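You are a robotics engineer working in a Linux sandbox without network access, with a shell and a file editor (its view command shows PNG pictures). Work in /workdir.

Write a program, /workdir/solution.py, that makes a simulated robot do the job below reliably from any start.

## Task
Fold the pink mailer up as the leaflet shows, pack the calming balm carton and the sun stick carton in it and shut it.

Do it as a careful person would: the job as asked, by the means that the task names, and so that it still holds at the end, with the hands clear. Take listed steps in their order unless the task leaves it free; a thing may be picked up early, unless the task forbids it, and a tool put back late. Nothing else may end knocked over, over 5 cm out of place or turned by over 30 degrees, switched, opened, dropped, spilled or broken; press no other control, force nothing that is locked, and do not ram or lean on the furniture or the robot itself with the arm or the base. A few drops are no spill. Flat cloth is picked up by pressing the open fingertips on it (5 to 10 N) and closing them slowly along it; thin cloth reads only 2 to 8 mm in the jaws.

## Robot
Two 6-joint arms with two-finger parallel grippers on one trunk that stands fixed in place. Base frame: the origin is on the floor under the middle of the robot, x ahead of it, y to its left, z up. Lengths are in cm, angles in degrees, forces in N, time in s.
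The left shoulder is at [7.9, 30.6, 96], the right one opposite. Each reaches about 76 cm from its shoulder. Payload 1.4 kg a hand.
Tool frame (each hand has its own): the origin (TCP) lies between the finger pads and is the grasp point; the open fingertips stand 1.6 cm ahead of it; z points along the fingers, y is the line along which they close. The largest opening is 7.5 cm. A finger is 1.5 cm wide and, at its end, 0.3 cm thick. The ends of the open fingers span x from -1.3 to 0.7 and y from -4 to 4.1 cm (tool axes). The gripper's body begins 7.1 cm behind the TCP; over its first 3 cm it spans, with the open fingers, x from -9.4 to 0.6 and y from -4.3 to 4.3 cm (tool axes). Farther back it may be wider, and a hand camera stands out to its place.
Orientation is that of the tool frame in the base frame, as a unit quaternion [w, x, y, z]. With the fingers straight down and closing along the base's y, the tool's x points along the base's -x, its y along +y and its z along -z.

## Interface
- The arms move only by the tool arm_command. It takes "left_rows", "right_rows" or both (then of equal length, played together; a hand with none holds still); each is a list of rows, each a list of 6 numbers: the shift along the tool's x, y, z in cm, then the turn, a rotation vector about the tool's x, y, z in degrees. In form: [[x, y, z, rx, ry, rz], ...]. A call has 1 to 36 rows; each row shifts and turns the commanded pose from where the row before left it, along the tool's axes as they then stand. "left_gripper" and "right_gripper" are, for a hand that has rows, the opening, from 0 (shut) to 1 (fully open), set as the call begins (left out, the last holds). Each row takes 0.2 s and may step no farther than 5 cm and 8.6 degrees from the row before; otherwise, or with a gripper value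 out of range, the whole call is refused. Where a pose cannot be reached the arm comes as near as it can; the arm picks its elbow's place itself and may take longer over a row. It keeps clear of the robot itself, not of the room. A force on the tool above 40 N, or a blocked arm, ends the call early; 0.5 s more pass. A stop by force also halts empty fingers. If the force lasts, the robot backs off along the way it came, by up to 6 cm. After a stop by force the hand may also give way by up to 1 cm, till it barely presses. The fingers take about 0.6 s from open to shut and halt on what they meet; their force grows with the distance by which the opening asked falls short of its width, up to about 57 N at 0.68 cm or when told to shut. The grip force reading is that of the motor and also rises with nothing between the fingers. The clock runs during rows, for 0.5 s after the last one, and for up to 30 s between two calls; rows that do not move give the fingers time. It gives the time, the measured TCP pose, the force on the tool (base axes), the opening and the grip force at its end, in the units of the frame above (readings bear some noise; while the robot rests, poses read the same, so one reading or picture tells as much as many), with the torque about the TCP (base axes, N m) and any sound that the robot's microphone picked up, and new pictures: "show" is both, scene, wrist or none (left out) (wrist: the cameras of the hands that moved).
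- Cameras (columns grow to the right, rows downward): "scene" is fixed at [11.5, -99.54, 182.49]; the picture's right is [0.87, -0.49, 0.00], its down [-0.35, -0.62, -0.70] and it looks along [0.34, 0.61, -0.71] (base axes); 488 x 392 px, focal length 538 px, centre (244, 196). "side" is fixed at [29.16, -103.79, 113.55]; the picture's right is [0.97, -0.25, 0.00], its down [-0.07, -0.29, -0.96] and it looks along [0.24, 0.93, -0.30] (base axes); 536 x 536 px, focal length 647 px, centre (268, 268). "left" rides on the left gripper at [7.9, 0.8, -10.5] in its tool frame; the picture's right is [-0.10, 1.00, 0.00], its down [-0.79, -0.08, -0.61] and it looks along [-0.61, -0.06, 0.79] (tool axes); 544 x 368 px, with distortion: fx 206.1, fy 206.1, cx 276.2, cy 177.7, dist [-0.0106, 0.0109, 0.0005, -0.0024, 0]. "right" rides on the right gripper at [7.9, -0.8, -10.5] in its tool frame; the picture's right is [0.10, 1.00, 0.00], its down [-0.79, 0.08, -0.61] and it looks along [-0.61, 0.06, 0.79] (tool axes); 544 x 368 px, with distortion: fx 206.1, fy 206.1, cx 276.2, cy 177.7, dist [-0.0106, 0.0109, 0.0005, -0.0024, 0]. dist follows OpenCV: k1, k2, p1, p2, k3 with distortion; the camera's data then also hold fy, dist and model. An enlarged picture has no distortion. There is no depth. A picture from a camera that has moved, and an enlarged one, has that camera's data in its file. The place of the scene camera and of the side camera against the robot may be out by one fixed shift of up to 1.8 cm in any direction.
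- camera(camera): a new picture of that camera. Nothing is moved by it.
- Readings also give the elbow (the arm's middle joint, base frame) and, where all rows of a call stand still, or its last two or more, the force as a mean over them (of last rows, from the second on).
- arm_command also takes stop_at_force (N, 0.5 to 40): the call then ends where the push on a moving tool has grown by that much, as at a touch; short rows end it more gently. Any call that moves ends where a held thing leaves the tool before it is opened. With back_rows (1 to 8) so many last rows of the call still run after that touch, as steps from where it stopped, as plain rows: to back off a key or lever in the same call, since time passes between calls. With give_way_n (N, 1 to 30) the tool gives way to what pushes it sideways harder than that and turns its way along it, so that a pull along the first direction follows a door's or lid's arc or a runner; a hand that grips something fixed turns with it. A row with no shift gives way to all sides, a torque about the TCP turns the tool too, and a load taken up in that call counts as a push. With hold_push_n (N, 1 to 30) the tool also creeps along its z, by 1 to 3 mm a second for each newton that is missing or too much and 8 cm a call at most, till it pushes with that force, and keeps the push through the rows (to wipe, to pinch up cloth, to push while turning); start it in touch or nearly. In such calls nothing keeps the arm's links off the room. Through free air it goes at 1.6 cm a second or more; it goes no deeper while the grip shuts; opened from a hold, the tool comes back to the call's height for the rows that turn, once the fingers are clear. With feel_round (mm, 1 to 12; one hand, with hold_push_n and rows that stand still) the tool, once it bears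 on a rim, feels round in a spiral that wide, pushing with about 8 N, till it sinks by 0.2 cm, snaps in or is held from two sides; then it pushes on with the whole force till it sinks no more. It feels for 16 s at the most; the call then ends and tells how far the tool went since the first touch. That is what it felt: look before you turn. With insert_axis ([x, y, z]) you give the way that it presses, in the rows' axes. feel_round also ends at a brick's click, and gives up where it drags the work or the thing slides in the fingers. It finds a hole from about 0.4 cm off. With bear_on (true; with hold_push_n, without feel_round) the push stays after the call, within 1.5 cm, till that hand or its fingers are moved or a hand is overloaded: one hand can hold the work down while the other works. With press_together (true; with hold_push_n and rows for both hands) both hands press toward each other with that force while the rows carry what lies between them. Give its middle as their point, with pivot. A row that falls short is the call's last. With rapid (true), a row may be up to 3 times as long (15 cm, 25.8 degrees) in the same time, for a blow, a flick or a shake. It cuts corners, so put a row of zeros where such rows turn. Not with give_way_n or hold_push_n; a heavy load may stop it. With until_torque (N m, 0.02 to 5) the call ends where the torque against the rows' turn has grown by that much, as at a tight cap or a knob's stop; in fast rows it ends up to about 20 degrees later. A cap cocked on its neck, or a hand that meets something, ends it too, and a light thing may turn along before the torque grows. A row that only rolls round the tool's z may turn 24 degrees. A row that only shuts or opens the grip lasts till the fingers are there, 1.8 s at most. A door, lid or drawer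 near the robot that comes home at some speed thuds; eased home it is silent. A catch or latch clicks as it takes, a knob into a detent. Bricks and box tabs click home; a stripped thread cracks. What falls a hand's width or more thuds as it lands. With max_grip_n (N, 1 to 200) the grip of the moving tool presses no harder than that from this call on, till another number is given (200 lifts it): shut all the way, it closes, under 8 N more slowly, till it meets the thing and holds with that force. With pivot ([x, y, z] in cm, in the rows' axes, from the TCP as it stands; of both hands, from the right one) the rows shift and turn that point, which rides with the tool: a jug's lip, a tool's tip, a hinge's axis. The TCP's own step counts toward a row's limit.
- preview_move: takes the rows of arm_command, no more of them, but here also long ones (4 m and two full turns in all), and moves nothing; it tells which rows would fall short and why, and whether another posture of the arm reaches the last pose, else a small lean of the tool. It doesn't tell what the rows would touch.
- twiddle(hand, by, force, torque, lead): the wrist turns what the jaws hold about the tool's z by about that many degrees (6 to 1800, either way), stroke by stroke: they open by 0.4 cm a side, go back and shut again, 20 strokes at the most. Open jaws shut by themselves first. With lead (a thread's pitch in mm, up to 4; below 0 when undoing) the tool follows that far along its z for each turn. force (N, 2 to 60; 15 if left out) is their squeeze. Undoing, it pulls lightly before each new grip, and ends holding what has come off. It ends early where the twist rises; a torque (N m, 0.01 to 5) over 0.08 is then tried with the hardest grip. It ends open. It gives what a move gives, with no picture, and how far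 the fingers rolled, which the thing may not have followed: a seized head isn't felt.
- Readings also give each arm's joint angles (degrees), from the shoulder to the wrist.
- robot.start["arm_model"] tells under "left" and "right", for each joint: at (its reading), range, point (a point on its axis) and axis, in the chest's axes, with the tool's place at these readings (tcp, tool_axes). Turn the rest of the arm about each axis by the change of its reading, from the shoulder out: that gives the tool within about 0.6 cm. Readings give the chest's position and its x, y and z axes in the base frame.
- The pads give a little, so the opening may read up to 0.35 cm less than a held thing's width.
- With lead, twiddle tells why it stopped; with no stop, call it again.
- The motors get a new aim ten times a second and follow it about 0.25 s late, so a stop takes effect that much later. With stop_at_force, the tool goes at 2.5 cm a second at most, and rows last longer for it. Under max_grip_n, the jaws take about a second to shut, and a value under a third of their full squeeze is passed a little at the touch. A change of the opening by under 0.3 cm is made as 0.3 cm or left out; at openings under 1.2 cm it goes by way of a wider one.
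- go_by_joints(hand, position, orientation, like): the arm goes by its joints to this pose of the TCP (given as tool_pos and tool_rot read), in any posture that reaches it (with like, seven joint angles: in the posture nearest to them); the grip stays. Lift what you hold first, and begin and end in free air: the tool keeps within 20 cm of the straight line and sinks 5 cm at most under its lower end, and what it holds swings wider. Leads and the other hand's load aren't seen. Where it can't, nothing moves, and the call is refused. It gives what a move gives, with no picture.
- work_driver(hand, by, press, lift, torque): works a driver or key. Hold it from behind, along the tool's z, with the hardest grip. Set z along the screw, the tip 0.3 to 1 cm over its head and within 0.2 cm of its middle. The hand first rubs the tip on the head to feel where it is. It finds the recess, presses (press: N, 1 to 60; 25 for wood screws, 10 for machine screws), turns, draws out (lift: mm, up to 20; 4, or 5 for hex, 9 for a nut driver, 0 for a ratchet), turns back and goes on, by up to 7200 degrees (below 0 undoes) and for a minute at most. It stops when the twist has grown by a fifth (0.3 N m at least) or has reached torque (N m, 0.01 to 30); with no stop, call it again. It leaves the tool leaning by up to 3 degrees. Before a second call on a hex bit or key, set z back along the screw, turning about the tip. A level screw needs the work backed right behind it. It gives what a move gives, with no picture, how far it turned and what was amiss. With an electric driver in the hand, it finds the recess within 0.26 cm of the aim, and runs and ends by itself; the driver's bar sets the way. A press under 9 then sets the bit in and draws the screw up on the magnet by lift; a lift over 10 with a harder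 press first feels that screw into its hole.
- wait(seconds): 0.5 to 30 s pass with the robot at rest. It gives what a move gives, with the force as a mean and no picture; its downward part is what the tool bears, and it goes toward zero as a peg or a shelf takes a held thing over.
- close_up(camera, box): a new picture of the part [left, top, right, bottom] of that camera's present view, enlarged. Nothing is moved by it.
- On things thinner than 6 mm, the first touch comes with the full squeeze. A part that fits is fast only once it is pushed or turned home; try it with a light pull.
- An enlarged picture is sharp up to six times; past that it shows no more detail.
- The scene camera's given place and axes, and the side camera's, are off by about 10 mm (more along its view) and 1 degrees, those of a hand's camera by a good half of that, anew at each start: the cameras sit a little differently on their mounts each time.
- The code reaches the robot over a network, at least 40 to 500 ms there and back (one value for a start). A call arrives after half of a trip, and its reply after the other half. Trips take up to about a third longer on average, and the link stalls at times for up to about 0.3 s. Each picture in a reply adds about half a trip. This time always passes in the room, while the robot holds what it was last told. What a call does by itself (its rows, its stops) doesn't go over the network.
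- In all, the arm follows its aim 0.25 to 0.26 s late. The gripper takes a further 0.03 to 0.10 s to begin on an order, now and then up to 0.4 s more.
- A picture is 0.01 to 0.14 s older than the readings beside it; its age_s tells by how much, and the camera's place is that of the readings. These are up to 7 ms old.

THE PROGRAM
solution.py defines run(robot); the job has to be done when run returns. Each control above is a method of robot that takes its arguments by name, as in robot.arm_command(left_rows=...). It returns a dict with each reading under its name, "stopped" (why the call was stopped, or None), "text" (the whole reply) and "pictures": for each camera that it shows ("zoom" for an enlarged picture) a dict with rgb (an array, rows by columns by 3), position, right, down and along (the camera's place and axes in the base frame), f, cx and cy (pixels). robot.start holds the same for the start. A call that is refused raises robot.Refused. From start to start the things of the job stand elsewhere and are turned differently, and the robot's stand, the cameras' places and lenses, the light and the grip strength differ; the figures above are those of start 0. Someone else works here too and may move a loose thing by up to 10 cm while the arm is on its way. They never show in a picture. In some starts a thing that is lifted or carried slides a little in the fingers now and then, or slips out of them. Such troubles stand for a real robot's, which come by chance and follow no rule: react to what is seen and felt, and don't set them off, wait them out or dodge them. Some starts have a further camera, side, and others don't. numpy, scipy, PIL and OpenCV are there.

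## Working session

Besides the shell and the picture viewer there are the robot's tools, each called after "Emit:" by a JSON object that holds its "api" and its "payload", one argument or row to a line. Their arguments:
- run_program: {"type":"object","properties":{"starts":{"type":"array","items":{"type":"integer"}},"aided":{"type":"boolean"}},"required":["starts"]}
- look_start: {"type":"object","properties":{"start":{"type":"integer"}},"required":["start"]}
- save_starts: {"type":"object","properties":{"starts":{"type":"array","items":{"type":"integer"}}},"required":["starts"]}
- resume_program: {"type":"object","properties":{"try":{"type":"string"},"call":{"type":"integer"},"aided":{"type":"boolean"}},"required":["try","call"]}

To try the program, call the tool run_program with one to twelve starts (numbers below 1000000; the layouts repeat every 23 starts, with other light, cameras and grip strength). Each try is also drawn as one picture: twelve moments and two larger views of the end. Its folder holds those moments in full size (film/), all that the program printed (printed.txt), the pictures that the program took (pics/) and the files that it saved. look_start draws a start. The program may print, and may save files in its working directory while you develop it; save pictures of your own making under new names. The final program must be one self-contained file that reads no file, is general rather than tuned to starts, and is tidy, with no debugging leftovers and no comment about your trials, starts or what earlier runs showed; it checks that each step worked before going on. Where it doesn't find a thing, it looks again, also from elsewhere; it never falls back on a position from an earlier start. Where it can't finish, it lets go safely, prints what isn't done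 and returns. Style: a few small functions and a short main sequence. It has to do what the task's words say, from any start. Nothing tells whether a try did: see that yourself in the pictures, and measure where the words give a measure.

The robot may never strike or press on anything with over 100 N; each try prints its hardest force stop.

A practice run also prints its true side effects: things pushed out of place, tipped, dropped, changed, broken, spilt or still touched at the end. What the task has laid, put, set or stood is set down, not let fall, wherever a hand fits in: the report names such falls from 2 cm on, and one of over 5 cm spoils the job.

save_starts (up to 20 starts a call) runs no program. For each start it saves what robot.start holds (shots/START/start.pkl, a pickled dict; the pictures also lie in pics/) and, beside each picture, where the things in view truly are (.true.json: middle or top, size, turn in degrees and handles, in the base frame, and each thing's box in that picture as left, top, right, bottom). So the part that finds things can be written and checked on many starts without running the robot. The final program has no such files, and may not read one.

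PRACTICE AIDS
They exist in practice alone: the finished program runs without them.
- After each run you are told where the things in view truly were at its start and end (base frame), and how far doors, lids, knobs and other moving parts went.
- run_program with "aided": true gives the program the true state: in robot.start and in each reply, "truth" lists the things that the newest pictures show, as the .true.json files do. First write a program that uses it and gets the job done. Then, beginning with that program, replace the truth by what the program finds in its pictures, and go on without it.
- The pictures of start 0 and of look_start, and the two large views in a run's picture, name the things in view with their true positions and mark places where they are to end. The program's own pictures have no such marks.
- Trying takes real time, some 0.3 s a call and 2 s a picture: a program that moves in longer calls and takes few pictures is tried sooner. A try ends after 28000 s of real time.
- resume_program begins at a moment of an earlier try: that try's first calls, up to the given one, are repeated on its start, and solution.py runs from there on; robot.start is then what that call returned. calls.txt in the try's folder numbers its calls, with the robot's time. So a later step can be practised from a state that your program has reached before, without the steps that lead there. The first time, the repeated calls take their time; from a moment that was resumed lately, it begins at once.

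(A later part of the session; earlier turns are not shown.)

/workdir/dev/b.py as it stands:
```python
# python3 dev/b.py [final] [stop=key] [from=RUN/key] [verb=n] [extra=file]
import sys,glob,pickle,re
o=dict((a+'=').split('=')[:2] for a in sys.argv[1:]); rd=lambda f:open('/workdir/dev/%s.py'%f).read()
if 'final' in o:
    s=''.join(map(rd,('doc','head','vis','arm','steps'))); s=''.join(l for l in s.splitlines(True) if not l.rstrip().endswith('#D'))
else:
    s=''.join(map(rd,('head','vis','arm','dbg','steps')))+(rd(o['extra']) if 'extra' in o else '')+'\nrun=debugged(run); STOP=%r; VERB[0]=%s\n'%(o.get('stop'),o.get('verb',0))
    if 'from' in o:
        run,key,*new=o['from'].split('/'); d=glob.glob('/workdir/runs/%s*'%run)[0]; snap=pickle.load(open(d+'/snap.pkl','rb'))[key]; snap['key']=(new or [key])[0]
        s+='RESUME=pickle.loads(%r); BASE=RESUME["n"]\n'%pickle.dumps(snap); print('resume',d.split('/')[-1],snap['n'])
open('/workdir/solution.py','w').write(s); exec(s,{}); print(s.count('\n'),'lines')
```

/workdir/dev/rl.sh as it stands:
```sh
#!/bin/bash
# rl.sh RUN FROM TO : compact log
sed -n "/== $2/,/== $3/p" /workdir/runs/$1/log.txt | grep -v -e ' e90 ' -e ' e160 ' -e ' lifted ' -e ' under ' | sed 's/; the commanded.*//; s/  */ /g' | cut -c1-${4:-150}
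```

```bash
cd /workdir; grep -e lifted -e under runs/097_start41/log.txt | cut -c1-130; dev/rl.sh 097_start41 latch_side.2 pack.1 130; grep -e '!!' -e flat -e ' off ' runs/097_start41/log.txt | cut -c1-130; python3 dev/b.py from=089_start45/shut_lid.1
```

```text
332 lifted l [24.9 -2.9  1. ]  F [1 0 0] # M39.3,-0.4 y-88 t8 
335 under l [20.1 -3.5  1.4]  F [ 0  0 -1] # M39.9,-0.6 y-88 t0 lO=9 lW=7 lI=6
== latch_side.2 352 t689
357 pinched l [ 7.2 -4.2 7.4] w2.74 g9 p47 r-0 F [ 0 0 -2] # lO=90 lW=92 lI=69
361 pinched l [ 7.9 -3.8 7.1] w0.87 g28 p47 r-0 F [ 2 0 -1] # M40.5,-0.6 y-90 t0 lFE=90 lW=69 lI=111
364 eased l [ 7.9 -3.9 7.3] w1.03 g12 p48 r-0 F [ 4 -2 7] 
 !! 365 press stopped in row 1 (left hand): the held thing left the tool
 ~ 366 heard: click, click
368 pressed 11 l [ 7.8 -4.1 7.1] w1.06 g8 p49 r1 F [ 7 -10 27] # lW=93 lI=87
370 opened l [ 6.7 -4.1 6.9] w4.14 g0 p50 r3 F [-2 -5 18] # lI=85
372 seated l [ 6.7 -4. 6.9] w4.18 g2 p50 r3 F [ 1 -7 22] 
 choose [283.5 261. ]
378 choose l q0.73 d2.2,3 
== pack.1 379 t738
  !! 365 press stopped in row 1 (left hand): the held thing left the tool; the commanded pose is now the measured o []
479 flat l [ 4.2  5.9 11.7] 0.76 F [1 1 0] # lG=172
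519 flat r [ 4.4  5.1 12.5] 0.68 F [ 3 -1  1] # L=4 rG=172
  !! 545 steer_tuck stopped in row 1 (right hand): the held thing left the tool; the commanded pose is now the measured  []
557 off r [ 0.6 -4.9  8.1]  F [ 1 -1  0] # L=92 T=88
resume 089_start45 565
1452 lines
```

```bash
cd /workdir; cat > dev/doc.py <<'E'
"""Folds the pink mailer, packs the calming balm and the sun stick in it and shuts it.

The hand cameras fit a model of the blank, hinged at its creases, to their pictures. That tells where
the mailer lies, how each crease stands and by how much the arms' readings are off. A crease springs
back by about half, so each fold is made well past its goal. Each step looks at its result and is done
anew if it has not worked. Lengths are in cm, angles in degrees and forces in N.
"""
E
python3 dev/b.py final && cp solution.py /tmp/final_preview.py && python3 -m pyflakes solution.py 2>&1 | head; awk 'length>120' solution.py | wc -l; grep -n -e VERB -e 'peek' -e 'pk(' -e allnow -e checkpoint solution.py; python3 dev/b.py stop=find_mailer.1
```

```text
1319 lines
python3.13: No module named pyflakes
2
1451 lines
```

Emit:
{"api": "run_program", "payload": {
  "starts": [45],
  "aided": true
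}}

```text
start 45: the program ran to its end; ended at 7 s after 9 calls; force stops 0; side effects: none; picture: runs/098_start45/film.png
truly, at the start (base frame, cm): pink mailer middle [51.8, -2.1, 74.1], turned 73.0 degrees; calming balm carton middle [37.6, 39.4, 74.9], turned -156.0 degrees; pink mailer inside top [51.4, -2.0, 74.3], turned 73.0 degrees; sun stick carton middle [30.5, -26.5, 74.9], turned -155.0 degrees; pink mailer left back ear middle [40.3, -10.2, 74.1], turned to 0.0 degrees (shut 90.0, open 0.0); pink mailer right lid wing middle [37.9, 12.5, 74.1], turned to 0.0 degrees (shut 90.0, open 0.0); pink mailer left inner wall middle [46.4, -20.2, 74.1], turned to 0.0 degrees (shut 90.0, open 0.0); pink mailer left lid wing middle [32.2, -6.7, 74.1], turned to 0.0 degrees (shut 90.0, open 0.0); pink mailer left wall top middle [47.3, -17.0, 74.1], turned to 0.0 degrees (shut 90.0, open 0.0); pink mailer left outer wall middle [48.3, -13.6, 74.1], turned to -0.0 degrees (shut 90.0, open 0.0); pink mailer right back ear middle [46.7, 10.9, 74.1], turned to 0.0 degrees (shut 90.0, open 0.0); pink mailer tuck flap middle [27.2, 5.3, 74.1], turned to -0.0 degrees (shut 90.0, open 0.0); pink mailer lid middle [35.1, 2.9, 74.1], turned to -0.0 degrees (shut 90.0, open 0.0); pink mailer back wall middle [43.3, 0.4, 74.1], turned to -0.0 degrees (shut 90.0, open 0.0); pink mailer left front ear middle [56.9, -15.1, 74.1], turned to -0.0 degrees (shut 90.0, open 0.0); pink mailer right wall top middle [56.2, 12.7, 74.1], turned to 0.0 degrees (shut 90.0, open 0.0)
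truly, at the end (base frame, cm): pink mailer middle [51.8, -2.1, 74.1], turned 73.0 degrees; calming balm carton middle [37.6, 39.4, 74.9], turned -156.0 degrees; pink mailer inside top [51.4, -2.0, 74.3], turned 73.0 degrees; sun stick carton middle [30.5, -26.5, 74.9], turned -155.0 degrees; pink mailer right lid wing middle [37.9, 12.5, 74.1], turned to 0.0 degrees (shut 90.0, open 0.0); pink mailer left inner wall middle [46.4, -20.2, 74.1], turned to 0.0 degrees (shut 90.0, open 0.0); pink mailer left wall top middle [47.3, -17.0, 74.1], turned to 0.0 degrees (shut 90.0, open 0.0); pink mailer left back ear middle [40.3, -10.2, 74.1], turned to 0.0 degrees (shut 90.0, open 0.0); pink mailer left lid wing middle [32.2, -6.7, 74.1], turned to 0.0 degrees (shut 90.0, open 0.0); pink mailer tuck flap middle [27.2, 5.3, 74.1], turned to -0.0 degrees (shut 90.0, open 0.0); pink mailer left outer wall middle [48.3, -13.6, 74.1], turned to -0.0 degrees (shut 90.0, open 0.0); pink mailer right back ear middle [46.7, 10.9, 74.1], turned to 0.0 degrees (shut 90.0, open 0.0); pink mailer lid middle [35.1, 2.9, 74.1], turned to -0.0 degrees (shut 90.0, open 0.0); pink mailer right inner wall middle [57.2, 16.0, 74.1], turned to 0.0 degrees (shut 90.0, open 0.0); pink mailer left front ear middle [56.9, -15.1, 74.1], turned to -0.0 degrees (shut 90.0, open 0.0); pink mailer right wall top middle [56.2, 12.7, 74.1], turned to 0.0 degrees (shut 90.0, open 0.0)
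truly, parts that move: pink mailer left back ear turns from 90 (shut) to 0 (open) degrees: 0 at the start, 0 to 0 on the way, 0 at the end; pink mailer right lid wing turns from 90 (shut) to 0 (open) degrees: 0 at the start, 0 to 0 on the way, 0 at the end; pink mailer left inner wall turns from 90 (shut) to 0 (open) degrees: 0 at the start, 0 to 0 on the way, 0 at the end; pink mailer left lid wing turns from 90 (shut) to 0 (open) degrees: 0 at the start, 0 to 0 on the way, 0 at the end; pink mailer left wall top turns from 90 (shut) to 0 (open) degrees: 0 at the start, 0 to 0 on the way, 0 at the end; pink mailer left outer wall turns from 90 (shut) to 0 (open) degrees: -0 at the start, -0 to -0 on the way, -0 at the end; pink mailer right back ear turns from 90 (shut) to 0 (open) degrees: 0 at the start, 0 to 0 on the way, 0 at the end; pink mailer tuck flap turns from 90 (shut) to 0 (open) degrees: -0 at the start, -0 to -0 on the way, -0 at the end
[[-0.  -0.6 -0.3 -0.3 -0.2 -0.5]
 [-0.1 -0.6 -0.2 -0.3 -0.2 -0.5]
 [ 0.   0.   0.  -0.3 -0.2 -0.4]]
== find_mailer.1 9 t6
```

```bash
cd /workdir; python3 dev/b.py
```

```text
1451 lines
```

Emit:
{"api": "run_program", "payload": {
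  "starts": [69,70,71,72,73,74,75,76,77,78],
  "aided": true
}}

```text
start 69: the program ran to its end; ended at 976 s after 586 calls; force stops 1, the hardest at 40 N; side effects: none; picture: runs/099_start69/film.png
truly, at the start (base frame, cm): pink mailer middle [47.3, -17.9, 74.1], turned -102.0 degrees; calming balm carton middle [66.7, 6.1, 74.9], turned -125.0 degrees; pink mailer inside top [47.7, -18.0, 74.3], turned -102.0 degrees; sun stick carton middle [57.3, -43.7, 74.9], turned -177.0 degrees; pink mailer right inner wall middle [43.3, -36.4, 74.1], turned to 0.0 degrees (shut 90.0, open 0.0); pink mailer right front ear middle [36.5, -26.8, 74.1], turned to -0.0 degrees (shut 90.0, open 0.0); pink mailer right wall top middle [44.1, -33.1, 74.1], turned to 0.0 degrees (shut 90.0, open 0.0); pink mailer right outer wall middle [44.8, -29.7, 74.1], turned to -0.0 degrees (shut 90.0, open 0.0)
truly, at the end (base frame, cm): pink mailer middle [41.9, -0.4, 74.1], turned -91.0 degrees; calming balm carton middle [42.2, 2.2, 75.2], turned -91.0 degrees; pink mailer inside top [42.3, -0.4, 74.3], turned -91.0 degrees; sun stick carton middle [42.0, -3.9, 75.2], turned 90.0 degrees; pink mailer right wall top middle [41.7, -9.0, 80.4], turned to 90.6 degrees (shut 90.0, open 0.0); pink mailer right front ear middle [38.5, -8.9, 77.2], turned to 89.5 degrees (shut 90.0, open 0.0); pink mailer left wall top middle [42.0, 8.1, 80.4], turned to 94.1 degrees (shut 90.0, open 0.0); pink mailer right outer wall middle [41.7, -9.3, 77.3], turned to 89.6 degrees (shut 90.0, open 0.0); pink mailer right inner wall middle [41.7, -8.6, 77.3], turned to 88.7 degrees (shut 90.0, open 0.0); pink mailer left front ear middle [38.9, 8.1, 77.2], turned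 to 89.5 degrees (shut 90.0, open 0.0); pink mailer right lid wing middle [41.8, -7.9, 77.9], turned to 94.8 degrees (shut 90.0, open 0.0); pink mailer left outer wall middle [42.1, 8.4, 77.3], turned to 89.6 degrees (shut 90.0, open 0.0); pink mailer right back ear middle [44.8, -9.0, 77.1], turned to 89.5 degrees (shut 90.0, open 0.0); pink mailer left inner wall middle [42.0, 7.7, 77.3], turned to 85.3 degrees (shut 90.0, open 0.0); pink mailer left lid wing middle [42.1, 7.0, 77.9], turned to 95.2 degrees (shut 90.0, open 0.0); pink mailer left back ear middle [45.1, 8.0, 77.1], turned to 89.5 degrees (shut 90.0, open 0.0)
truly, parts that move: pink mailer right inner wall turns from 90 (shut) to 0 (open) degrees: 0 at the start, 0 to 111 on the way, 88.7 at the end; pink mailer right front ear turns from 90 (shut) to 0 (open) degrees: -0 at the start, -2.6 to 167.1 on the way, 89.5 at the end; pink mailer right wall top turns from 90 (shut) to 0 (open) degrees: 0 at the start, 0 to 92.1 on the way, 90.6 at the end; pink mailer right outer wall turns from 90 (shut) to 0 (open) degrees: -0 at the start, -0 to 90.4 on the way, 89.6 at the end; pink mailer front wall turns from 90 (shut) to 0 (open) degrees: 0 at the start, 0 to 135.8 on the way, 89.3 at the end; pink mailer left front ear turns from 90 (shut) to 0 (open) degrees: -0 at the start, -2.6 to 166 on the way, 89.5 at the end; pink mailer left outer wall turns from 90 (shut) to 0 (open) degrees: -0 at the start, -0 to 90.5 on the way, 89.6 at the end; pink mailer left wall top turns from 90 (shut) to 0 (open) degrees: 0 at the start, 0 to 99.2 on the way, 94.1 at the end
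park@27:the calming balm carton is not in the hand
586  t=975 lG=95 rG=95 lFE=90 rFE=90 lBE=90 rBE=90 lO=90 lW=94 lI=85 rO=90 rW=91 rI=89 
The mailer is packed and shut.

start 70: the program ran to its end; ended at 1252 s after 688 calls; force stops 2, the hardest at 42 N; side effects: none; picture: runs/099_start70/film.png
truly, at the start (base frame, cm): pink mailer middle [50.6, -15.2, 74.1], turned -16.0 degrees; calming balm carton middle [47.9, 23.8, 74.9], turned -126.0 degrees; pink mailer inside top [50.7, -14.8, 74.3], turned -16.0 degrees; sun stick carton middle [54.6, -43.5, 74.9], turned -178.0 degrees
truly, at the end (base frame, cm): pink mailer middle [41.6, -1.1, 74.1], turned -93.0 degrees; calming balm carton middle [42.5, 1.7, 75.2], turned -97.0 degrees; pink mailer inside top [42.0, -1.1, 74.3], turned -93.0 degrees; sun stick carton middle [42.0, -4.6, 75.2], turned 84.0 degrees; pink mailer right lid wing middle [44.3, -9.2, 85.9], turned to 84.0 degrees (shut 90.0, open 0.0); pink mailer right wall top middle [41.1, -9.6, 80.4], turned to 92.3 degrees (shut 90.0, open 0.0); pink mailer right front ear middle [37.9, -9.4, 77.2], turned to 89.5 degrees (shut 90.0, open 0.0); pink mailer left lid wing middle [47.0, 8.5, 85.9], turned to 16.2 degrees (shut 90.0, open 0.0); pink mailer right outer wall middle [41.1, -9.9, 77.3], turned to 89.6 degrees (shut 90.0, open 0.0); pink mailer left wall top middle [42.1, 7.4, 80.4], turned to 91.6 degrees (shut 90.0, open 0.0); pink mailer right inner wall middle [41.2, -9.2, 77.3], turned to 87.0 degrees (shut 90.0, open 0.0); pink mailer left front ear middle [39.0, 7.6, 77.2], turned to 89.5 degrees (shut 90.0, open 0.0); pink mailer left outer wall middle [42.2, 7.8, 77.3], turned to 89.6 degrees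 (shut 90.0, open 0.0); pink mailer left inner wall middle [42.1, 7.0, 77.3], turned to 87.8 degrees (shut 90.0, open 0.0); pink mailer tuck flap middle [44.5, -1.3, 93.0], turned to 52.3 degrees (shut 90.0, open 0.0); pink mailer left back ear middle [45.3, 7.2, 77.2], turned to 89.5 degrees (shut 90.0, open 0.0)
truly, parts that move: pink mailer left wall top turns from 90 (shut) to 0 (open) degrees: 0 at the start, 0 to 99.1 on the way, 91.6 at the end; pink mailer left inner wall turns from 90 (shut) to 0 (open) degrees: 0 at the start, 0 to 110.6 on the way, 87.8 at the end; pink mailer left outer wall turns from 90 (shut) to 0 (open) degrees: -0 at the start, -0 to 90.5 on the way, 89.6 at the end; pink mailer left front ear turns from 90 (shut) to 0 (open) degrees: -0 at the start, -0 to 170.3 on the way, 89.5 at the end; pink mailer left back ear turns from 90 (shut) to 0 (open) degrees: 0 at the start, -77.1 to 172 on the way, 89.5 at the end; pink mailer left lid wing turns from 90 (shut) to 0 (open) degrees: 0 at the start, -1.2 to 51 on the way, 16.2 at the end; pink mailer front wall turns from 90 (shut) to 0 (open) degrees: 0 at the start, 0 to 125.6 on the way, 89.1 at the end; pink mailer back wall turns from 90 (shut) to 0 (open) degrees: -0 at the start, -0 to 160.7 on the way, 89.4 at the end
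park@24:the calming balm carton is not in the hand
close_side@241:stopped in row 4 (right hand): the force on t
fold_wings@684:the wings do not stay in
  FAILED [('fold_wings', 1333)]
687  t=1251 T=52 lG=16 rG=84 lFE=90 rFE=90 lBE=90 lO=90 lW=92 lI=88 rO=90 rW=92 rI=87 # M41.6,-1.1 y-93 t0 l

start 71: the program ran to its end; ended at 1074 s after 691 calls; force stops 0; side effects: care box lid is still touched; picture: runs/099_start71/film.png
truly, at the start (base frame, cm): pink mailer middle [41.9, 2.6, 74.1], turned -139.0 degrees; calming balm carton middle [40.3, 26.8, 74.9], turned 79.0 degrees; pink mailer inside top [42.2, 2.3, 74.3], turned -139.0 degrees; sun stick carton middle [48.9, -41.9, 74.9], turned -174.0 degrees; pink mailer right back ear middle [39.4, -11.1, 74.1], turned to 0.0 degrees (shut 90.0, open 0.0); pink mailer right lid wing middle [46.0, -17.1, 74.1], turned to 0.0 degrees (shut 90.0, open 0.0); pink mailer right inner wall middle [27.7, -9.9, 74.1], turned to 0.0 degrees (shut 90.0, open 0.0); pink mailer right wall top middle [30.3, -7.6, 74.1], turned to 0.0 degrees (shut 90.0, open 0.0); pink mailer right outer wall middle [32.9, -5.3, 74.1], turned to -0.0 degrees (shut 90.0, open 0.0); pink mailer right front ear middle [27.9, 1.9, 74.1], turned to -0.0 degrees (shut 90.0, open 0.0); pink mailer front wall middle [36.1, 9.2, 74.1], turned to 0.0 degrees (shut 90.0, open 0.0); pink mailer back wall middle [47.8, -4.0, 74.1], turned to -0.0 degrees (shut 90.0, open 0.0); pink mailer lid middle [53.5, -10.5, 74.1], turned to -0.0 degrees (shut 90.0, open 0.0); pink mailer tuck flap middle [58.9, -16.7, 74.1], turned to -0.0 degrees (shut 90.0, open 0.0); pink mailer left front ear middle [44.4, 16.4, 74.1], turned to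 -0.0 degrees (shut 90.0, open 0.0); pink mailer left outer wall middle [50.9, 10.6, 74.1], turned to -0.0 degrees (shut 90.0, open 0.0)
truly, at the end (base frame, cm): pink mailer middle [45.3, 12.9, 74.1], turned -87.0 degrees; calming balm carton middle [44.9, 15.8, 75.2], turned 93.0 degrees; pink mailer inside top [45.7, 12.9, 74.3], turned -87.0 degrees; sun stick carton middle [44.4, 9.1, 75.2], turned -92.0 degrees; pink mailer back wall middle [50.9, 13.1, 77.3], turned to 90.7 degrees (shut 90.0, open 0.0); pink mailer tuck flap middle [44.1, 12.8, 90.8], turned to 67.9 degrees (shut 90.0, open 0.0); pink mailer lid middle [48.9, 13.0, 85.6], turned to 20.1 degrees (shut 90.0, open 0.0); pink mailer right lid wing middle [47.0, 5.5, 84.8], turned to 94.9 degrees (shut 90.0, open 0.0); pink mailer left back ear middle [48.0, 21.5, 77.1], turned to 89.5 degrees (shut 90.0, open 0.0); pink mailer left lid wing middle [46.4, 20.4, 84.8], turned to 95.1 degrees (shut 90.0, open 0.0); pink mailer left inner wall middle [44.9, 21.0, 77.3], turned to 85.5 degrees (shut 90.0, open 0.0); pink mailer right wall top middle [45.7, 4.4, 80.4], turned to 92.6 degrees (shut 90.0, open 0.0); pink mailer left outer wall middle [44.8, 21.7, 77.3], turned to 89.6 degrees (shut 90.0, open 0.0); pink mailer left wall top middle [44.9, 21.4, 80.4], turned to 93.9 degrees (shut 90.0, open 0.0); pink mailer front wall middle [39.6, 12.6, 77.3], turned to 90.4 degrees (shut 90.0, open 0.0); pink mailer right back ear middle [48.8, 4.5, 77.1], turned to 89.5 degrees (shut 90.0, open 0.0)
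truly, parts that move: pink mailer right back ear turns from 90 (shut) to 0 (open) degrees: 0 at the start, -77.6 to 172 on the way, 89.5 at the end; pink mailer right lid wing turns from 90 (shut) to 0 (open) degrees: 0 at the start, -1.5 to 172 on the way, 94.9 at the end; pink mailer right inner wall turns from 90 (shut) to 0 (open) degrees: 0 at the start, 0 to 115.8 on the way, 86.8 at the end; pink mailer right wall top turns from 90 (shut) to 0 (open) degrees: 0 at the start, 0 to 94.6 on the way, 92.6 at the end; pink mailer right outer wall turns from 90 (shut) to 0 (open) degrees: -0 at the start, -0 to 90.4 on the way, 89.6 at the end; pink mailer right front ear turns from 90 (shut) to 0 (open) degrees: -0 at the start, -0 to 165.4 on the way, 89.5 at the end; pink mailer front wall turns from 90 (shut) to 0 (open) degrees: 0 at the start, 0 to 131.9 on the way, 90.4 at the end; pink mailer back wall turns from 90 (shut) to 0 (open) degrees: -0 at the start, -0 to 160.8 on the way, 90.7 at the end
shut_lid@553:the lid does not stay shut
shut_lid@612:the mailer is not to be seen
shut_lid@688:the finger is not on the tuck flap
  FAILED [('shut_lid', 1380), ('steer_tuck', 1362)]
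691  t=1072 F=90 B=91 L=20 T=68 lG=95 rG=95 lBE=90 rBE=90 lO=90 lW=94 lI=86 rW=93

start 72: the program ran to its end; ended at 734 s after 516 calls; force stops 0; side effects: care sun was dropped, not set down; sun stick carton was let fall 8 cm into its place; picture: runs/099_start72/film.png
truly, at the start (base frame, cm): pink mailer middle [42.1, 7.6, 74.1], turned -155.0 degrees; calming balm carton middle [61.2, 44.0, 74.9], turned -21.0 degrees; pink mailer inside top [42.3, 7.2, 74.3], turned -155.0 degrees; sun stick carton middle [27.8, -12.2, 74.9], turned -175.0 degrees; pink mailer right inner wall middle [24.9, -0.4, 74.1], turned to 0.0 degrees (shut 90.0, open 0.0); pink mailer right wall top middle [28.1, 1.1, 74.1], turned to 0.0 degrees (shut 90.0, open 0.0); pink mailer right outer wall middle [31.2, 2.5, 74.1], turned to -0.0 degrees (shut 90.0, open 0.0); pink mailer right back ear middle [35.8, -4.9, 74.1], turned to 0.0 degrees (shut 90.0, open 0.0); pink mailer right front ear middle [28.5, 10.8, 74.1], turned to -0.0 degrees (shut 90.0, open 0.0); pink mailer right lid wing middle [40.4, -12.5, 74.1], turned to 0.0 degrees (shut 90.0, open 0.0); pink mailer back wall middle [45.8, -0.4, 74.1], turned to -0.0 degrees (shut 90.0, open 0.0); pink mailer front wall middle [38.4, 15.6, 74.1], turned to 0.0 degrees (shut 90.0, open 0.0); pink mailer lid middle [49.4, -8.2, 74.1], turned to -0.0 degrees (shut 90.0, open 0.0); pink mailer tuck flap middle [52.9, -15.7, 74.1], turned to -0.0 degrees (shut 90.0, open 0.0); pink mailer left back ear middle [55.7, 4.4, 74.1], turned to 0.0 degrees (shut 90.0, open 0.0); pink mailer left outer wall middle [53.0, 12.7, 74.1], turned to -0.0 degrees (shut 90.0, open 0.0)
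truly, at the end (base frame, cm): pink mailer middle [40.5, 0.2, 74.1], turned -88.0 degrees; calming balm carton middle [40.6, 3.1, 75.2], turned -87.0 degrees; pink mailer inside top [40.9, 0.2, 74.3], turned -88.0 degrees; sun stick carton middle [38.8, -17.0, 74.9], turned 86.0 degrees; pink mailer right wall top middle [40.7, -8.3, 80.4], turned to 93.4 degrees (shut 90.0, open 0.0); pink mailer right inner wall middle [40.7, -7.9, 77.3], turned to 86.0 degrees (shut 90.0, open 0.0); pink mailer right outer wall middle [40.7, -8.7, 77.3], turned to 89.6 degrees (shut 90.0, open 0.0); pink mailer lid middle [49.2, 0.5, 85.0], turned to -33.3 degrees (shut 90.0, open 0.0); pink mailer front wall middle [34.9, 0.0, 77.3], turned to 91.1 degrees (shut 90.0, open 0.0); pink mailer right front ear middle [37.6, -8.4, 77.1], turned to 89.5 degrees (shut 90.0, open 0.0); pink mailer right back ear middle [43.9, -8.2, 77.2], turned to 89.5 degrees (shut 90.0, open 0.0); pink mailer back wall middle [46.1, 0.4, 77.3], turned to 89.5 degrees (shut 90.0, open 0.0); pink mailer right lid wing middle [49.5, -9.6, 85.1], turned to 0.1 degrees (shut 90.0, open 0.0); pink mailer left wall top middle [40.2, 8.7, 80.4], turned to 92.2 degrees (shut 90.0, open 0.0); pink mailer left inner wall middle [40.2, 8.3, 77.3], turned to 87.2 degrees (shut 90.0, open 0.0); pink mailer left outer wall middle [40.2, 9.0, 77.3], turned to 89.6 degrees (shut 90.0, open 0.0)
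truly, parts that move: pink mailer right inner wall turns from 90 (shut) to 0 (open) degrees: 0 at the start, -0.1 to 112 on the way, 86 at the end; pink mailer right wall top turns from 90 (shut) to 0 (open) degrees: 0 at the start, -0.1 to 98.5 on the way, 93.4 at the end; pink mailer right outer wall turns from 90 (shut) to 0 (open) degrees: -0 at the start, -0 to 90.6 on the way, 89.6 at the end; pink mailer right back ear turns from 90 (shut) to 0 (open) degrees: 0 at the start, -78.9 to 170.3 on the way, 89.5 at the end; pink mailer right front ear turns from 90 (shut) to 0 (open) degrees: -0 at the start, -0 to 168.6 on the way, 89.5 at the end; pink mailer right lid wing turns from 90 (shut) to 0 (open) degrees: 0 at the start, 0 to 0.1 on the way, 0.1 at the end; pink mailer back wall turns from 90 (shut) to 0 (open) degrees: -0 at the start, -0 to 161.6 on the way, 89.5 at the end; pink mailer front wall turns from 90 (shut) to 0 (open) degrees: 0 at the start, 0 to 133.2 on the way, 91.1 at the end
pack@436:the calming balm carton is not in the hand
pack@486:the sun stick carton is not in the hand
pack@513:the sun stick carton is not in the hand
  FAILED [('pack', 1237), ('put_in', 1206), ('check_held', 782)]
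516  t=733 F=91 B=90 L=-33 rFE=90 rBE=90 lO=90 lW=92 lI=87 rO=90 rW=93 rI=86

start 73: the program ran to its end; ended at 979 s after 560 calls; force stops 0; side effects: care box lid is still touched; care box flap is still touched; picture: runs/099_start73/film.png
truly, at the start (base frame, cm): pink mailer middle [45.9, 9.2, 74.1], turned -5.0 degrees; calming balm carton middle [32.3, 39.5, 74.9], turned -28.0 degrees; pink mailer inside top [45.9, 9.6, 74.3], turned -5.0 degrees; sun stick carton middle [54.7, -21.1, 74.9], turned -112.0 degrees; pink mailer left back ear middle [35.8, 18.8, 74.1], turned to 0.0 degrees (shut 90.0, open 0.0); pink mailer left lid wing middle [37.6, 27.5, 74.1], turned to 0.0 degrees (shut 90.0, open 0.0); pink mailer left wall top middle [30.5, 10.6, 74.1], turned to 0.0 degrees (shut 90.0, open 0.0); pink mailer left outer wall middle [34.0, 10.3, 74.1], turned to -0.0 degrees (shut 90.0, open 0.0); pink mailer left inner wall middle [27.1, 11.0, 74.1], turned to 0.0 degrees (shut 90.0, open 0.0); pink mailer back wall middle [46.7, 17.9, 74.1], turned to -0.0 degrees (shut 90.0, open 0.0); pink mailer lid middle [47.6, 26.5, 74.1], turned to -0.0 degrees (shut 90.0, open 0.0); pink mailer left front ear middle [34.1, 1.6, 74.1], turned to -0.0 degrees (shut 90.0, open 0.0); pink mailer tuck flap middle [48.4, 34.8, 74.1], turned to -0.0 degrees (shut 90.0, open 0.0); pink mailer front wall middle [45.1, 0.4, 74.1], turned to 0.0 degrees (shut 90.0, open 0.0); pink mailer right lid wing middle [57.6, 25.6, 74.1], turned to 0.0 degrees (shut 90.0, open 0.0); pink mailer right back ear middle [57.7, 16.7, 74.1], turned to 0.0 degrees (shut 90.0, open 0.0)
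truly, at the end (base frame, cm): pink mailer middle [38.0, -0.1, 74.1], turned -69.0 degrees; calming balm carton middle [37.2, 2.5, 75.2], turned -70.0 degrees; pink mailer inside top [38.4, 0.1, 74.3], turned -69.0 degrees; sun stick carton middle [39.6, -3.2, 75.2], turned -68.0 degrees; pink mailer back wall middle [43.2, 1.9, 77.3], turned to 90.8 degrees (shut 90.0, open 0.0); pink mailer tuck flap middle [39.9, 0.6, 92.8], turned to 52.7 degrees (shut 90.0, open 0.0); pink mailer lid middle [42.7, 1.7, 85.9], turned to 5.2 degrees (shut 90.0, open 0.0); pink mailer left back ear middle [37.9, 9.0, 77.1], turned to 89.5 degrees (shut 90.0, open 0.0); pink mailer right lid wing middle [43.1, -6.1, 85.7], turned to 95.9 degrees (shut 90.0, open 0.0); pink mailer left inner wall middle [35.1, 7.5, 77.3], turned to 87.0 degrees (shut 90.0, open 0.0); pink mailer right back ear middle [43.9, -7.0, 77.1], turned to 89.5 degrees (shut 90.0, open 0.0); pink mailer left outer wall middle [34.9, 8.2, 77.3], turned to 89.6 degrees (shut 90.0, open 0.0); pink mailer left wall top middle [35.0, 7.9, 80.4], turned to 92.3 degrees (shut 90.0, open 0.0); pink mailer left lid wing middle [37.9, 7.8, 85.7], turned to 96.5 degrees (shut 90.0, open 0.0); pink mailer right inner wall middle [40.8, -7.7, 77.3], turned to 85.8 degrees (shut 90.0, open 0.0); pink mailer right outer wall middle [41.1, -8.4, 77.3], turned to 89.6 degrees (shut 90.0, open 0.0)
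truly, parts that move: pink mailer left back ear turns from 90 (shut) to 0 (open) degrees: 0 at the start, -77.3 to 166.2 on the way, 89.5 at the end; pink mailer left lid wing turns from 90 (shut) to 0 (open) degrees: 0 at the start, 0 to 172 on the way, 96.5 at the end; pink mailer left wall top turns from 90 (shut) to 0 (open) degrees: 0 at the start, 0 to 99.2 on the way, 92.3 at the end; pink mailer left outer wall turns from 90 (shut) to 0 (open) degrees: -0 at the start, -0 to 90.5 on the way, 89.6 at the end; pink mailer left inner wall turns from 90 (shut) to 0 (open) degrees: 0 at the start, 0 to 110.9 on the way, 87 at the end; pink mailer back wall turns from 90 (shut) to 0 (open) degrees: -0 at the start, -0 to 160.7 on the way, 90.8 at the end; pink mailer lid turns from 90 (shut) to 0 (open) degrees: -0 at the start, -60.4 to 27.1 on the way, 5.2 at the end; pink mailer left front ear turns from 90 (shut) to 0 (open) degrees: -0 at the start, -0 to 168.5 on the way, 89.5 at the end
shut_lid@503:the finger is not on the tuck flap
shut_lid@530:the finger is not on the tuck flap
shut_lid@557:the finger is not on the tuck flap
  FAILED [('shut_lid', 1380), ('steer_tuck', 1362)]
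560  t=977 B=91 L=5 T=53 lG=96 rG=96 lBE=90 rBE=90 lO=90 lW=92 lI=87 rO=90 rI=86

start 74: the program ran to its end; ended at 970 s after 578 calls; force stops 0; side effects: none; picture: runs/099_start74/film.png
truly, at the start (base frame, cm): pink mailer middle [47.1, 16.5, 74.1], turned -56.0 degrees; calming balm carton middle [41.2, 46.6, 74.9], turned -137.0 degrees; pink mailer inside top [47.4, 16.7, 74.3], turned -56.0 degrees; sun stick carton middle [50.8, -9.3, 74.9], turned 66.0 degrees; pink mailer left inner wall middle [36.5, 32.2, 74.1], turned to 0.0 degrees (shut 90.0, open 0.0); pink mailer left wall top middle [38.5, 29.4, 74.1], turned to 0.0 degrees (shut 90.0, open 0.0); pink mailer left outer wall middle [40.4, 26.5, 74.1], turned to -0.0 degrees (shut 90.0, open 0.0); pink mailer left front ear middle [33.8, 20.8, 74.1], turned to -0.0 degrees (shut 90.0, open 0.0); pink mailer left back ear middle [48.2, 30.5, 74.1], turned to 0.0 degrees (shut 90.0, open 0.0); pink mailer left lid wing middle [56.0, 34.6, 74.1], turned to 0.0 degrees (shut 90.0, open 0.0); pink mailer front wall middle [39.8, 11.6, 74.1], turned to 0.0 degrees (shut 90.0, open 0.0); pink mailer back wall middle [54.4, 21.4, 74.1], turned to -0.0 degrees (shut 90.0, open 0.0); pink mailer lid middle [61.6, 26.2, 74.1], turned to -0.0 degrees (shut 90.0, open 0.0); pink mailer right front ear middle [46.1, 2.5, 74.1], turned to -0.0 degrees (shut 90.0, open 0.0); pink mailer right outer wall middle [53.8, 6.5, 74.1], turned to -0.0 degrees (shut 90.0, open 0.0); pink mailer right back ear middle [60.4, 12.2, 74.1], turned to 0.0 degrees (shut 90.0, open 0.0)
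truly, at the end (base frame, cm): pink mailer middle [41.5, 1.0, 74.1], turned -95.0 degrees; calming balm carton middle [42.6, 4.1, 75.2], turned -94.0 degrees; pink mailer inside top [41.9, 1.0, 74.3], turned -95.0 degrees; sun stick carton middle [41.4, -2.5, 75.2], turned 88.0 degrees; pink mailer left wall top middle [42.2, 9.5, 80.4], turned to 93.3 degrees (shut 90.0, open 0.0); pink mailer left front ear middle [39.0, 9.7, 77.2], turned to 89.5 degrees (shut 90.0, open 0.0); pink mailer right wall top middle [40.8, -7.5, 80.4], turned to 91.2 degrees (shut 90.0, open 0.0); pink mailer left outer wall middle [42.2, 9.8, 77.3], turned to 89.6 degrees (shut 90.0, open 0.0); pink mailer right front ear middle [37.6, -7.2, 77.2], turned to 89.5 degrees (shut 90.0, open 0.0); pink mailer left inner wall middle [42.2, 9.1, 77.3], turned to 86.0 degrees (shut 90.0, open 0.0); pink mailer left lid wing middle [42.2, 8.5, 77.9], turned to 95.0 degrees (shut 90.0, open 0.0); pink mailer right outer wall middle [40.8, -7.8, 77.3], turned to 89.6 degrees (shut 90.0, open 0.0); pink mailer right inner wall middle [40.8, -7.1, 77.3], turned to 88.2 degrees (shut 90.0, open 0.0); pink mailer right lid wing middle [41.0, -6.5, 77.9], turned to 95.5 degrees (shut 90.0, open 0.0); pink mailer left back ear middle [45.3, 9.2, 77.1], turned to 89.5 degrees (shut 90.0, open 0.0); pink mailer right back ear middle [43.9, -7.7, 77.1], turned to 89.5 degrees (shut 90.0, open 0.0)
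truly, parts that move: pink mailer left inner wall turns from 90 (shut) to 0 (open) degrees: 0 at the start, 0 to 116.8 on the way, 86 at the end; pink mailer left wall top turns from 90 (shut) to 0 (open) degrees: 0 at the start, 0 to 99 on the way, 93.3 at the end; pink mailer left outer wall turns from 90 (shut) to 0 (open) degrees: -0 at the start, -0 to 90.4 on the way, 89.6 at the end; pink mailer left front ear turns from 90 (shut) to 0 (open) degrees: -0 at the start, -0 to 167.5 on the way, 89.5 at the end; pink mailer left back ear turns from 90 (shut) to 0 (open) degrees: 0 at the start, -78.4 to 166.6 on the way, 89.5 at the end; pink mailer left lid wing turns from 90 (shut) to 0 (open) degrees: 0 at the start, 0 to 172 on the way, 95 at the end; pink mailer front wall turns from 90 (shut) to 0 (open) degrees: 0 at the start, 0 to 131.4 on the way, 89.4 at the end; pink mailer back wall turns from 90 (shut) to 0 (open) degrees: -0 at the start, -0 to 161.1 on the way, 90.9 at the end
578  t=970 lG=95 rG=96 lFE=90 rFE=90 lBE=90 rBE=90 lO=90 lW=93 lI=86 rO=90 rW=91 rI=88 
The mailer is packed and shut.

start 75: the program ran to its end; ended at 1205 s after 760 calls; force stops 0; side effects: none; picture: runs/099_start75/film.png
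truly, at the start (base frame, cm): pink mailer middle [32.9, -3.2, 74.1], turned -94.0 degrees; calming balm carton middle [49.3, 18.1, 74.9], turned 89.0 degrees; pink mailer inside top [33.3, -3.2, 74.3], turned -94.0 degrees; sun stick carton middle [48.3, -26.5, 74.9], turned -84.0 degrees; pink mailer left inner wall middle [34.3, 15.7, 74.1], turned to 0.0 degrees (shut 90.0, open 0.0); pink mailer right inner wall middle [31.4, -22.0, 74.1], turned to 0.0 degrees (shut 90.0, open 0.0); pink mailer left wall top middle [34.0, 12.3, 74.1], turned to 0.0 degrees (shut 90.0, open 0.0); pink mailer right wall top middle [31.7, -18.6, 74.1], turned to 0.0 degrees (shut 90.0, open 0.0); pink mailer right outer wall middle [32.0, -15.1, 74.1], turned to -0.0 degrees (shut 90.0, open 0.0); pink mailer left front ear middle [25.0, 8.5, 74.1], turned to -0.0 degrees (shut 90.0, open 0.0); pink mailer left outer wall middle [33.8, 8.8, 74.1], turned to -0.0 degrees (shut 90.0, open 0.0); pink mailer right front ear middle [23.4, -13.5, 74.1], turned to -0.0 degrees (shut 90.0, open 0.0); pink mailer right back ear middle [40.7, -14.8, 74.1], turned to 0.0 degrees (shut 90.0, open 0.0)
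truly, at the end (base frame, cm): pink mailer middle [40.1, -1.5, 74.1], turned -85.0 degrees; calming balm carton middle [40.4, 1.2, 75.2], turned 94.0 degrees; pink mailer inside top [40.5, -1.5, 74.3], turned -85.0 degrees; sun stick carton middle [41.1, -5.1, 75.2], turned -85.0 degrees; pink mailer left wall top middle [39.3, 7.0, 80.5], turned to 89.9 degrees (shut 90.0, open 0.0); pink mailer left front ear middle [36.2, 6.7, 77.2], turned to 89.5 degrees (shut 90.0, open 0.0); pink mailer left outer wall middle [39.3, 7.3, 77.3], turned to 89.6 degrees (shut 90.0, open 0.0); pink mailer left inner wall middle [39.4, 6.6, 77.4], turned to 89.5 degrees (shut 90.0, open 0.0); pink mailer left lid wing middle [39.5, 5.9, 77.9], turned to 95.4 degrees (shut 90.0, open 0.0); pink mailer left back ear middle [42.4, 7.2, 77.1], turned to 89.5 degrees (shut 90.0, open 0.0); pink mailer right wall top middle [40.8, -10.0, 80.4], turned to 93.6 degrees (shut 90.0, open 0.0); pink mailer right front ear middle [37.7, -10.3, 77.2], turned to 89.5 degrees (shut 90.0, open 0.0); pink mailer right outer wall middle [40.9, -10.3, 77.3], turned to 89.6 degrees (shut 90.0, open 0.0); pink mailer right inner wall middle [40.8, -9.6, 77.3], turned to 85.8 degrees (shut 90.0, open 0.0); pink mailer right lid wing middle [40.8, -8.9, 77.9], turned to 96.0 degrees (shut 90.0, open 0.0); pink mailer right back ear middle [43.9, -9.7, 77.1], turned to 89.5 degrees (shut 90.0, open 0.0)
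truly, parts that move: pink mailer left inner wall turns from 90 (shut) to 0 (open) degrees: 0 at the start, 0 to 110.9 on the way, 89.5 at the end; pink mailer right inner wall turns from 90 (shut) to 0 (open) degrees: 0 at the start, 0 to 119.2 on the way, 85.8 at the end; pink mailer left wall top turns from 90 (shut) to 0 (open) degrees: 0 at the start, 0 to 99.2 on the way, 89.9 at the end; pink mailer right wall top turns from 90 (shut) to 0 (open) degrees: 0 at the start, 0 to 97.4 on the way, 93.6 at the end; pink mailer right outer wall turns from 90 (shut) to 0 (open) degrees: -0 at the start, -0 to 90.4 on the way, 89.6 at the end; pink mailer left front ear turns from 90 (shut) to 0 (open) degrees: -0 at the start, -0.5 to 171.2 on the way, 89.5 at the end; pink mailer left outer wall turns from 90 (shut) to 0 (open) degrees: -0 at the start, -0 to 90.5 on the way, 89.6 at the end; pink mailer right front ear turns from 90 (shut) to 0 (open) degrees: -0 at the start, -0 to 150.5 on the way, 89.5 at the end
crease_back@192:the back wall does not stay up
close_side@319:the mailer is not to be seen
760  t=1204 lG=95 rG=96 lFE=90 rFE=90 lBE=90 rBE=90 lO=90 lW=90 lI=90 rO=90 rW=94 rI=86 
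The mailer is packed and shut.

start 76: the program ran to its end; ended at 903 s after 523 calls; force stops 0; side effects: none; picture: runs/099_start76/film.png
truly, at the start (base frame, cm): pink mailer middle [51.2, -10.1, 74.1], turned 158.0 degrees; calming balm carton middle [60.9, 24.0, 74.9], turned 162.0 degrees; pink mailer inside top [51.0, -10.5, 74.3], turned 158.0 degrees; sun stick carton middle [44.1, -44.7, 74.9], turned -150.0 degrees; pink mailer right lid wing middle [35.4, -22.6, 74.1], turned to 0.0 degrees (shut 90.0, open 0.0); pink mailer right back ear middle [37.8, -14.0, 74.1], turned to 0.0 degrees (shut 90.0, open 0.0); pink mailer right inner wall middle [33.6, -3.0, 74.1], turned to 0.0 degrees (shut 90.0, open 0.0); pink mailer right wall top middle [36.8, -4.3, 74.1], turned to 0.0 degrees (shut 90.0, open 0.0); pink mailer right outer wall middle [40.1, -5.6, 74.1], turned to -0.0 degrees (shut 90.0, open 0.0); pink mailer lid middle [44.7, -26.3, 74.1], turned to -0.0 degrees (shut 90.0, open 0.0); pink mailer back wall middle [47.9, -18.3, 74.1], turned to -0.0 degrees (shut 90.0, open 0.0); pink mailer tuck flap middle [41.6, -33.9, 74.1], turned to -0.0 degrees (shut 90.0, open 0.0); pink mailer right front ear middle [44.2, 2.1, 74.1], turned to -0.0 degrees (shut 90.0, open 0.0); pink mailer left lid wing middle [54.0, -30.0, 74.1], turned to 0.0 degrees (shut 90.0, open 0.0); pink mailer left back ear middle [58.1, -22.2, 74.1], turned to 0.0 degrees (shut 90.0, open 0.0); pink mailer front wall middle [54.5, -2.0, 74.1], turned to 0.0 degrees (shut 90.0, open 0.0)
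truly, at the end (base frame, cm): pink mailer middle [41.4, 0.5, 74.1], turned -93.0 degrees; calming balm carton middle [42.5, 3.4, 75.2], turned -93.0 degrees; pink mailer inside top [41.8, 0.5, 74.3], turned -93.0 degrees; sun stick carton middle [41.6, -3.0, 75.2], turned -93.0 degrees; pink mailer left wall top middle [41.8, 9.0, 80.4], turned to 92.3 degrees (shut 90.0, open 0.0); pink mailer right wall top middle [41.1, -8.0, 80.4], turned to 91.3 degrees (shut 90.0, open 0.0); pink mailer left front ear middle [38.6, 9.1, 77.2], turned to 89.5 degrees (shut 90.0, open 0.0); pink mailer left outer wall middle [41.8, 9.3, 77.3], turned to 89.6 degrees (shut 90.0, open 0.0); pink mailer right front ear middle [37.9, -7.9, 77.2], turned to 89.5 degrees (shut 90.0, open 0.0); pink mailer left inner wall middle [41.8, 8.6, 77.3], turned to 87.0 degrees (shut 90.0, open 0.0); pink mailer left lid wing middle [41.9, 7.9, 77.9], turned to 95.4 degrees (shut 90.0, open 0.0); pink mailer right outer wall middle [41.0, -8.4, 77.3], turned to 89.6 degrees (shut 90.0, open 0.0); pink mailer right inner wall middle [41.1, -7.7, 77.3], turned to 88.0 degrees (shut 90.0, open 0.0); pink mailer right lid wing middle [41.2, -7.0, 77.9], turned to 95.6 degrees (shut 90.0, open 0.0); pink mailer left back ear middle [44.9, 8.8, 77.1], turned to 89.5 degrees (shut 90.0, open 0.0); pink mailer right back ear middle [44.1, -8.2, 77.1], turned to 89.5 degrees (shut 90.0, open 0.0)
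truly, parts that move: pink mailer right lid wing turns from 90 (shut) to 0 (open) degrees: 0 at the start, -1.5 to 172 on the way, 95.6 at the end; pink mailer right back ear turns from 90 (shut) to 0 (open) degrees: 0 at the start, -78.2 to 164.4 on the way, 89.5 at the end; pink mailer right inner wall turns from 90 (shut) to 0 (open) degrees: 0 at the start, 0 to 116.6 on the way, 88 at the end; pink mailer right wall top turns from 90 (shut) to 0 (open) degrees: 0 at the start, 0 to 91.7 on the way, 91.3 at the end; pink mailer right outer wall turns from 90 (shut) to 0 (open) degrees: -0 at the start, -0 to 90.4 on the way, 89.6 at the end; pink mailer lid turns from 90 (shut) to 0 (open) degrees: -0 at the start, -59.9 to 91.5 on the way, 91.5 at the end; pink mailer back wall turns from 90 (shut) to 0 (open) degrees: -0 at the start, -0 to 161 on the way, 90.9 at the end; pink mailer tuck flap turns from 90 (shut) to 0 (open) degrees: -0 at the start, -0 to 118.3 on the way, 88.1 at the end
523  t=902 lG=95 rG=96 lFE=90 rFE=90 lBE=90 rBE=90 lO=90 lW=92 lI=87 rO=90 rW=91 rI=88 
The mailer is packed and shut.

start 77: the program ran to its end; ended at 1027 s after 591 calls; force stops 0; side effects: none; picture: runs/099_start77/film.png
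truly, at the start (base frame, cm): pink mailer middle [39.6, 6.8, 74.1], turned -107.0 degrees; calming balm carton middle [56.4, 37.8, 74.9], turned -48.0 degrees; pink mailer inside top [40.0, 6.6, 74.3], turned -107.0 degrees; sun stick carton middle [53.2, -22.6, 74.9], turned -118.0 degrees; pink mailer left inner wall middle [45.1, 24.9, 74.1], turned to 0.0 degrees (shut 90.0, open 0.0); pink mailer right inner wall middle [34.2, -11.3, 74.1], turned to 0.0 degrees (shut 90.0, open 0.0); pink mailer left front ear middle [34.5, 19.8, 74.1], turned to -0.0 degrees (shut 90.0, open 0.0); pink mailer left wall top middle [44.1, 21.6, 74.1], turned to 0.0 degrees (shut 90.0, open 0.0); pink mailer right wall top middle [35.2, -8.1, 74.1], turned to 0.0 degrees (shut 90.0, open 0.0)
truly, at the end (base frame, cm): pink mailer middle [40.7, 0.3, 74.1], turned -89.0 degrees; calming balm carton middle [41.1, 3.0, 75.2], turned -89.0 degrees; pink mailer inside top [41.1, 0.3, 74.3], turned -89.0 degrees; sun stick carton middle [41.1, -3.0, 75.2], turned -88.0 degrees; pink mailer left wall top middle [40.4, 8.8, 80.4], turned to 91.3 degrees (shut 90.0, open 0.0); pink mailer left front ear middle [37.3, 8.7, 77.2], turned to 89.5 degrees (shut 90.0, open 0.0); pink mailer right wall top middle [40.9, -8.2, 80.4], turned to 93.4 degrees (shut 90.0, open 0.0); pink mailer left outer wall middle [40.4, 9.2, 77.3], turned to 89.6 degrees (shut 90.0, open 0.0); pink mailer right front ear middle [37.7, -8.3, 77.2], turned to 89.5 degrees (shut 90.0, open 0.0); pink mailer left inner wall middle [40.4, 8.4, 77.3], turned to 88.0 degrees (shut 90.0, open 0.0); pink mailer left lid wing middle [40.6, 7.8, 77.9], turned to 96.1 degrees (shut 90.0, open 0.0); pink mailer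 right outer wall middle [40.9, -8.5, 77.3], turned to 89.6 degrees (shut 90.0, open 0.0); pink mailer left back ear middle [43.5, 8.9, 77.1], turned to 89.5 degrees (shut 90.0, open 0.0); pink mailer right inner wall middle [40.9, -7.8, 77.3], turned to 86.0 degrees (shut 90.0, open 0.0); pink mailer right lid wing middle [41.0, -6.9, 77.9], turned to 100.7 degrees (shut 90.0, open 0.0); pink mailer right back ear middle [44.0, -8.1, 77.1], turned to 89.5 degrees (shut 90.0, open 0.0)
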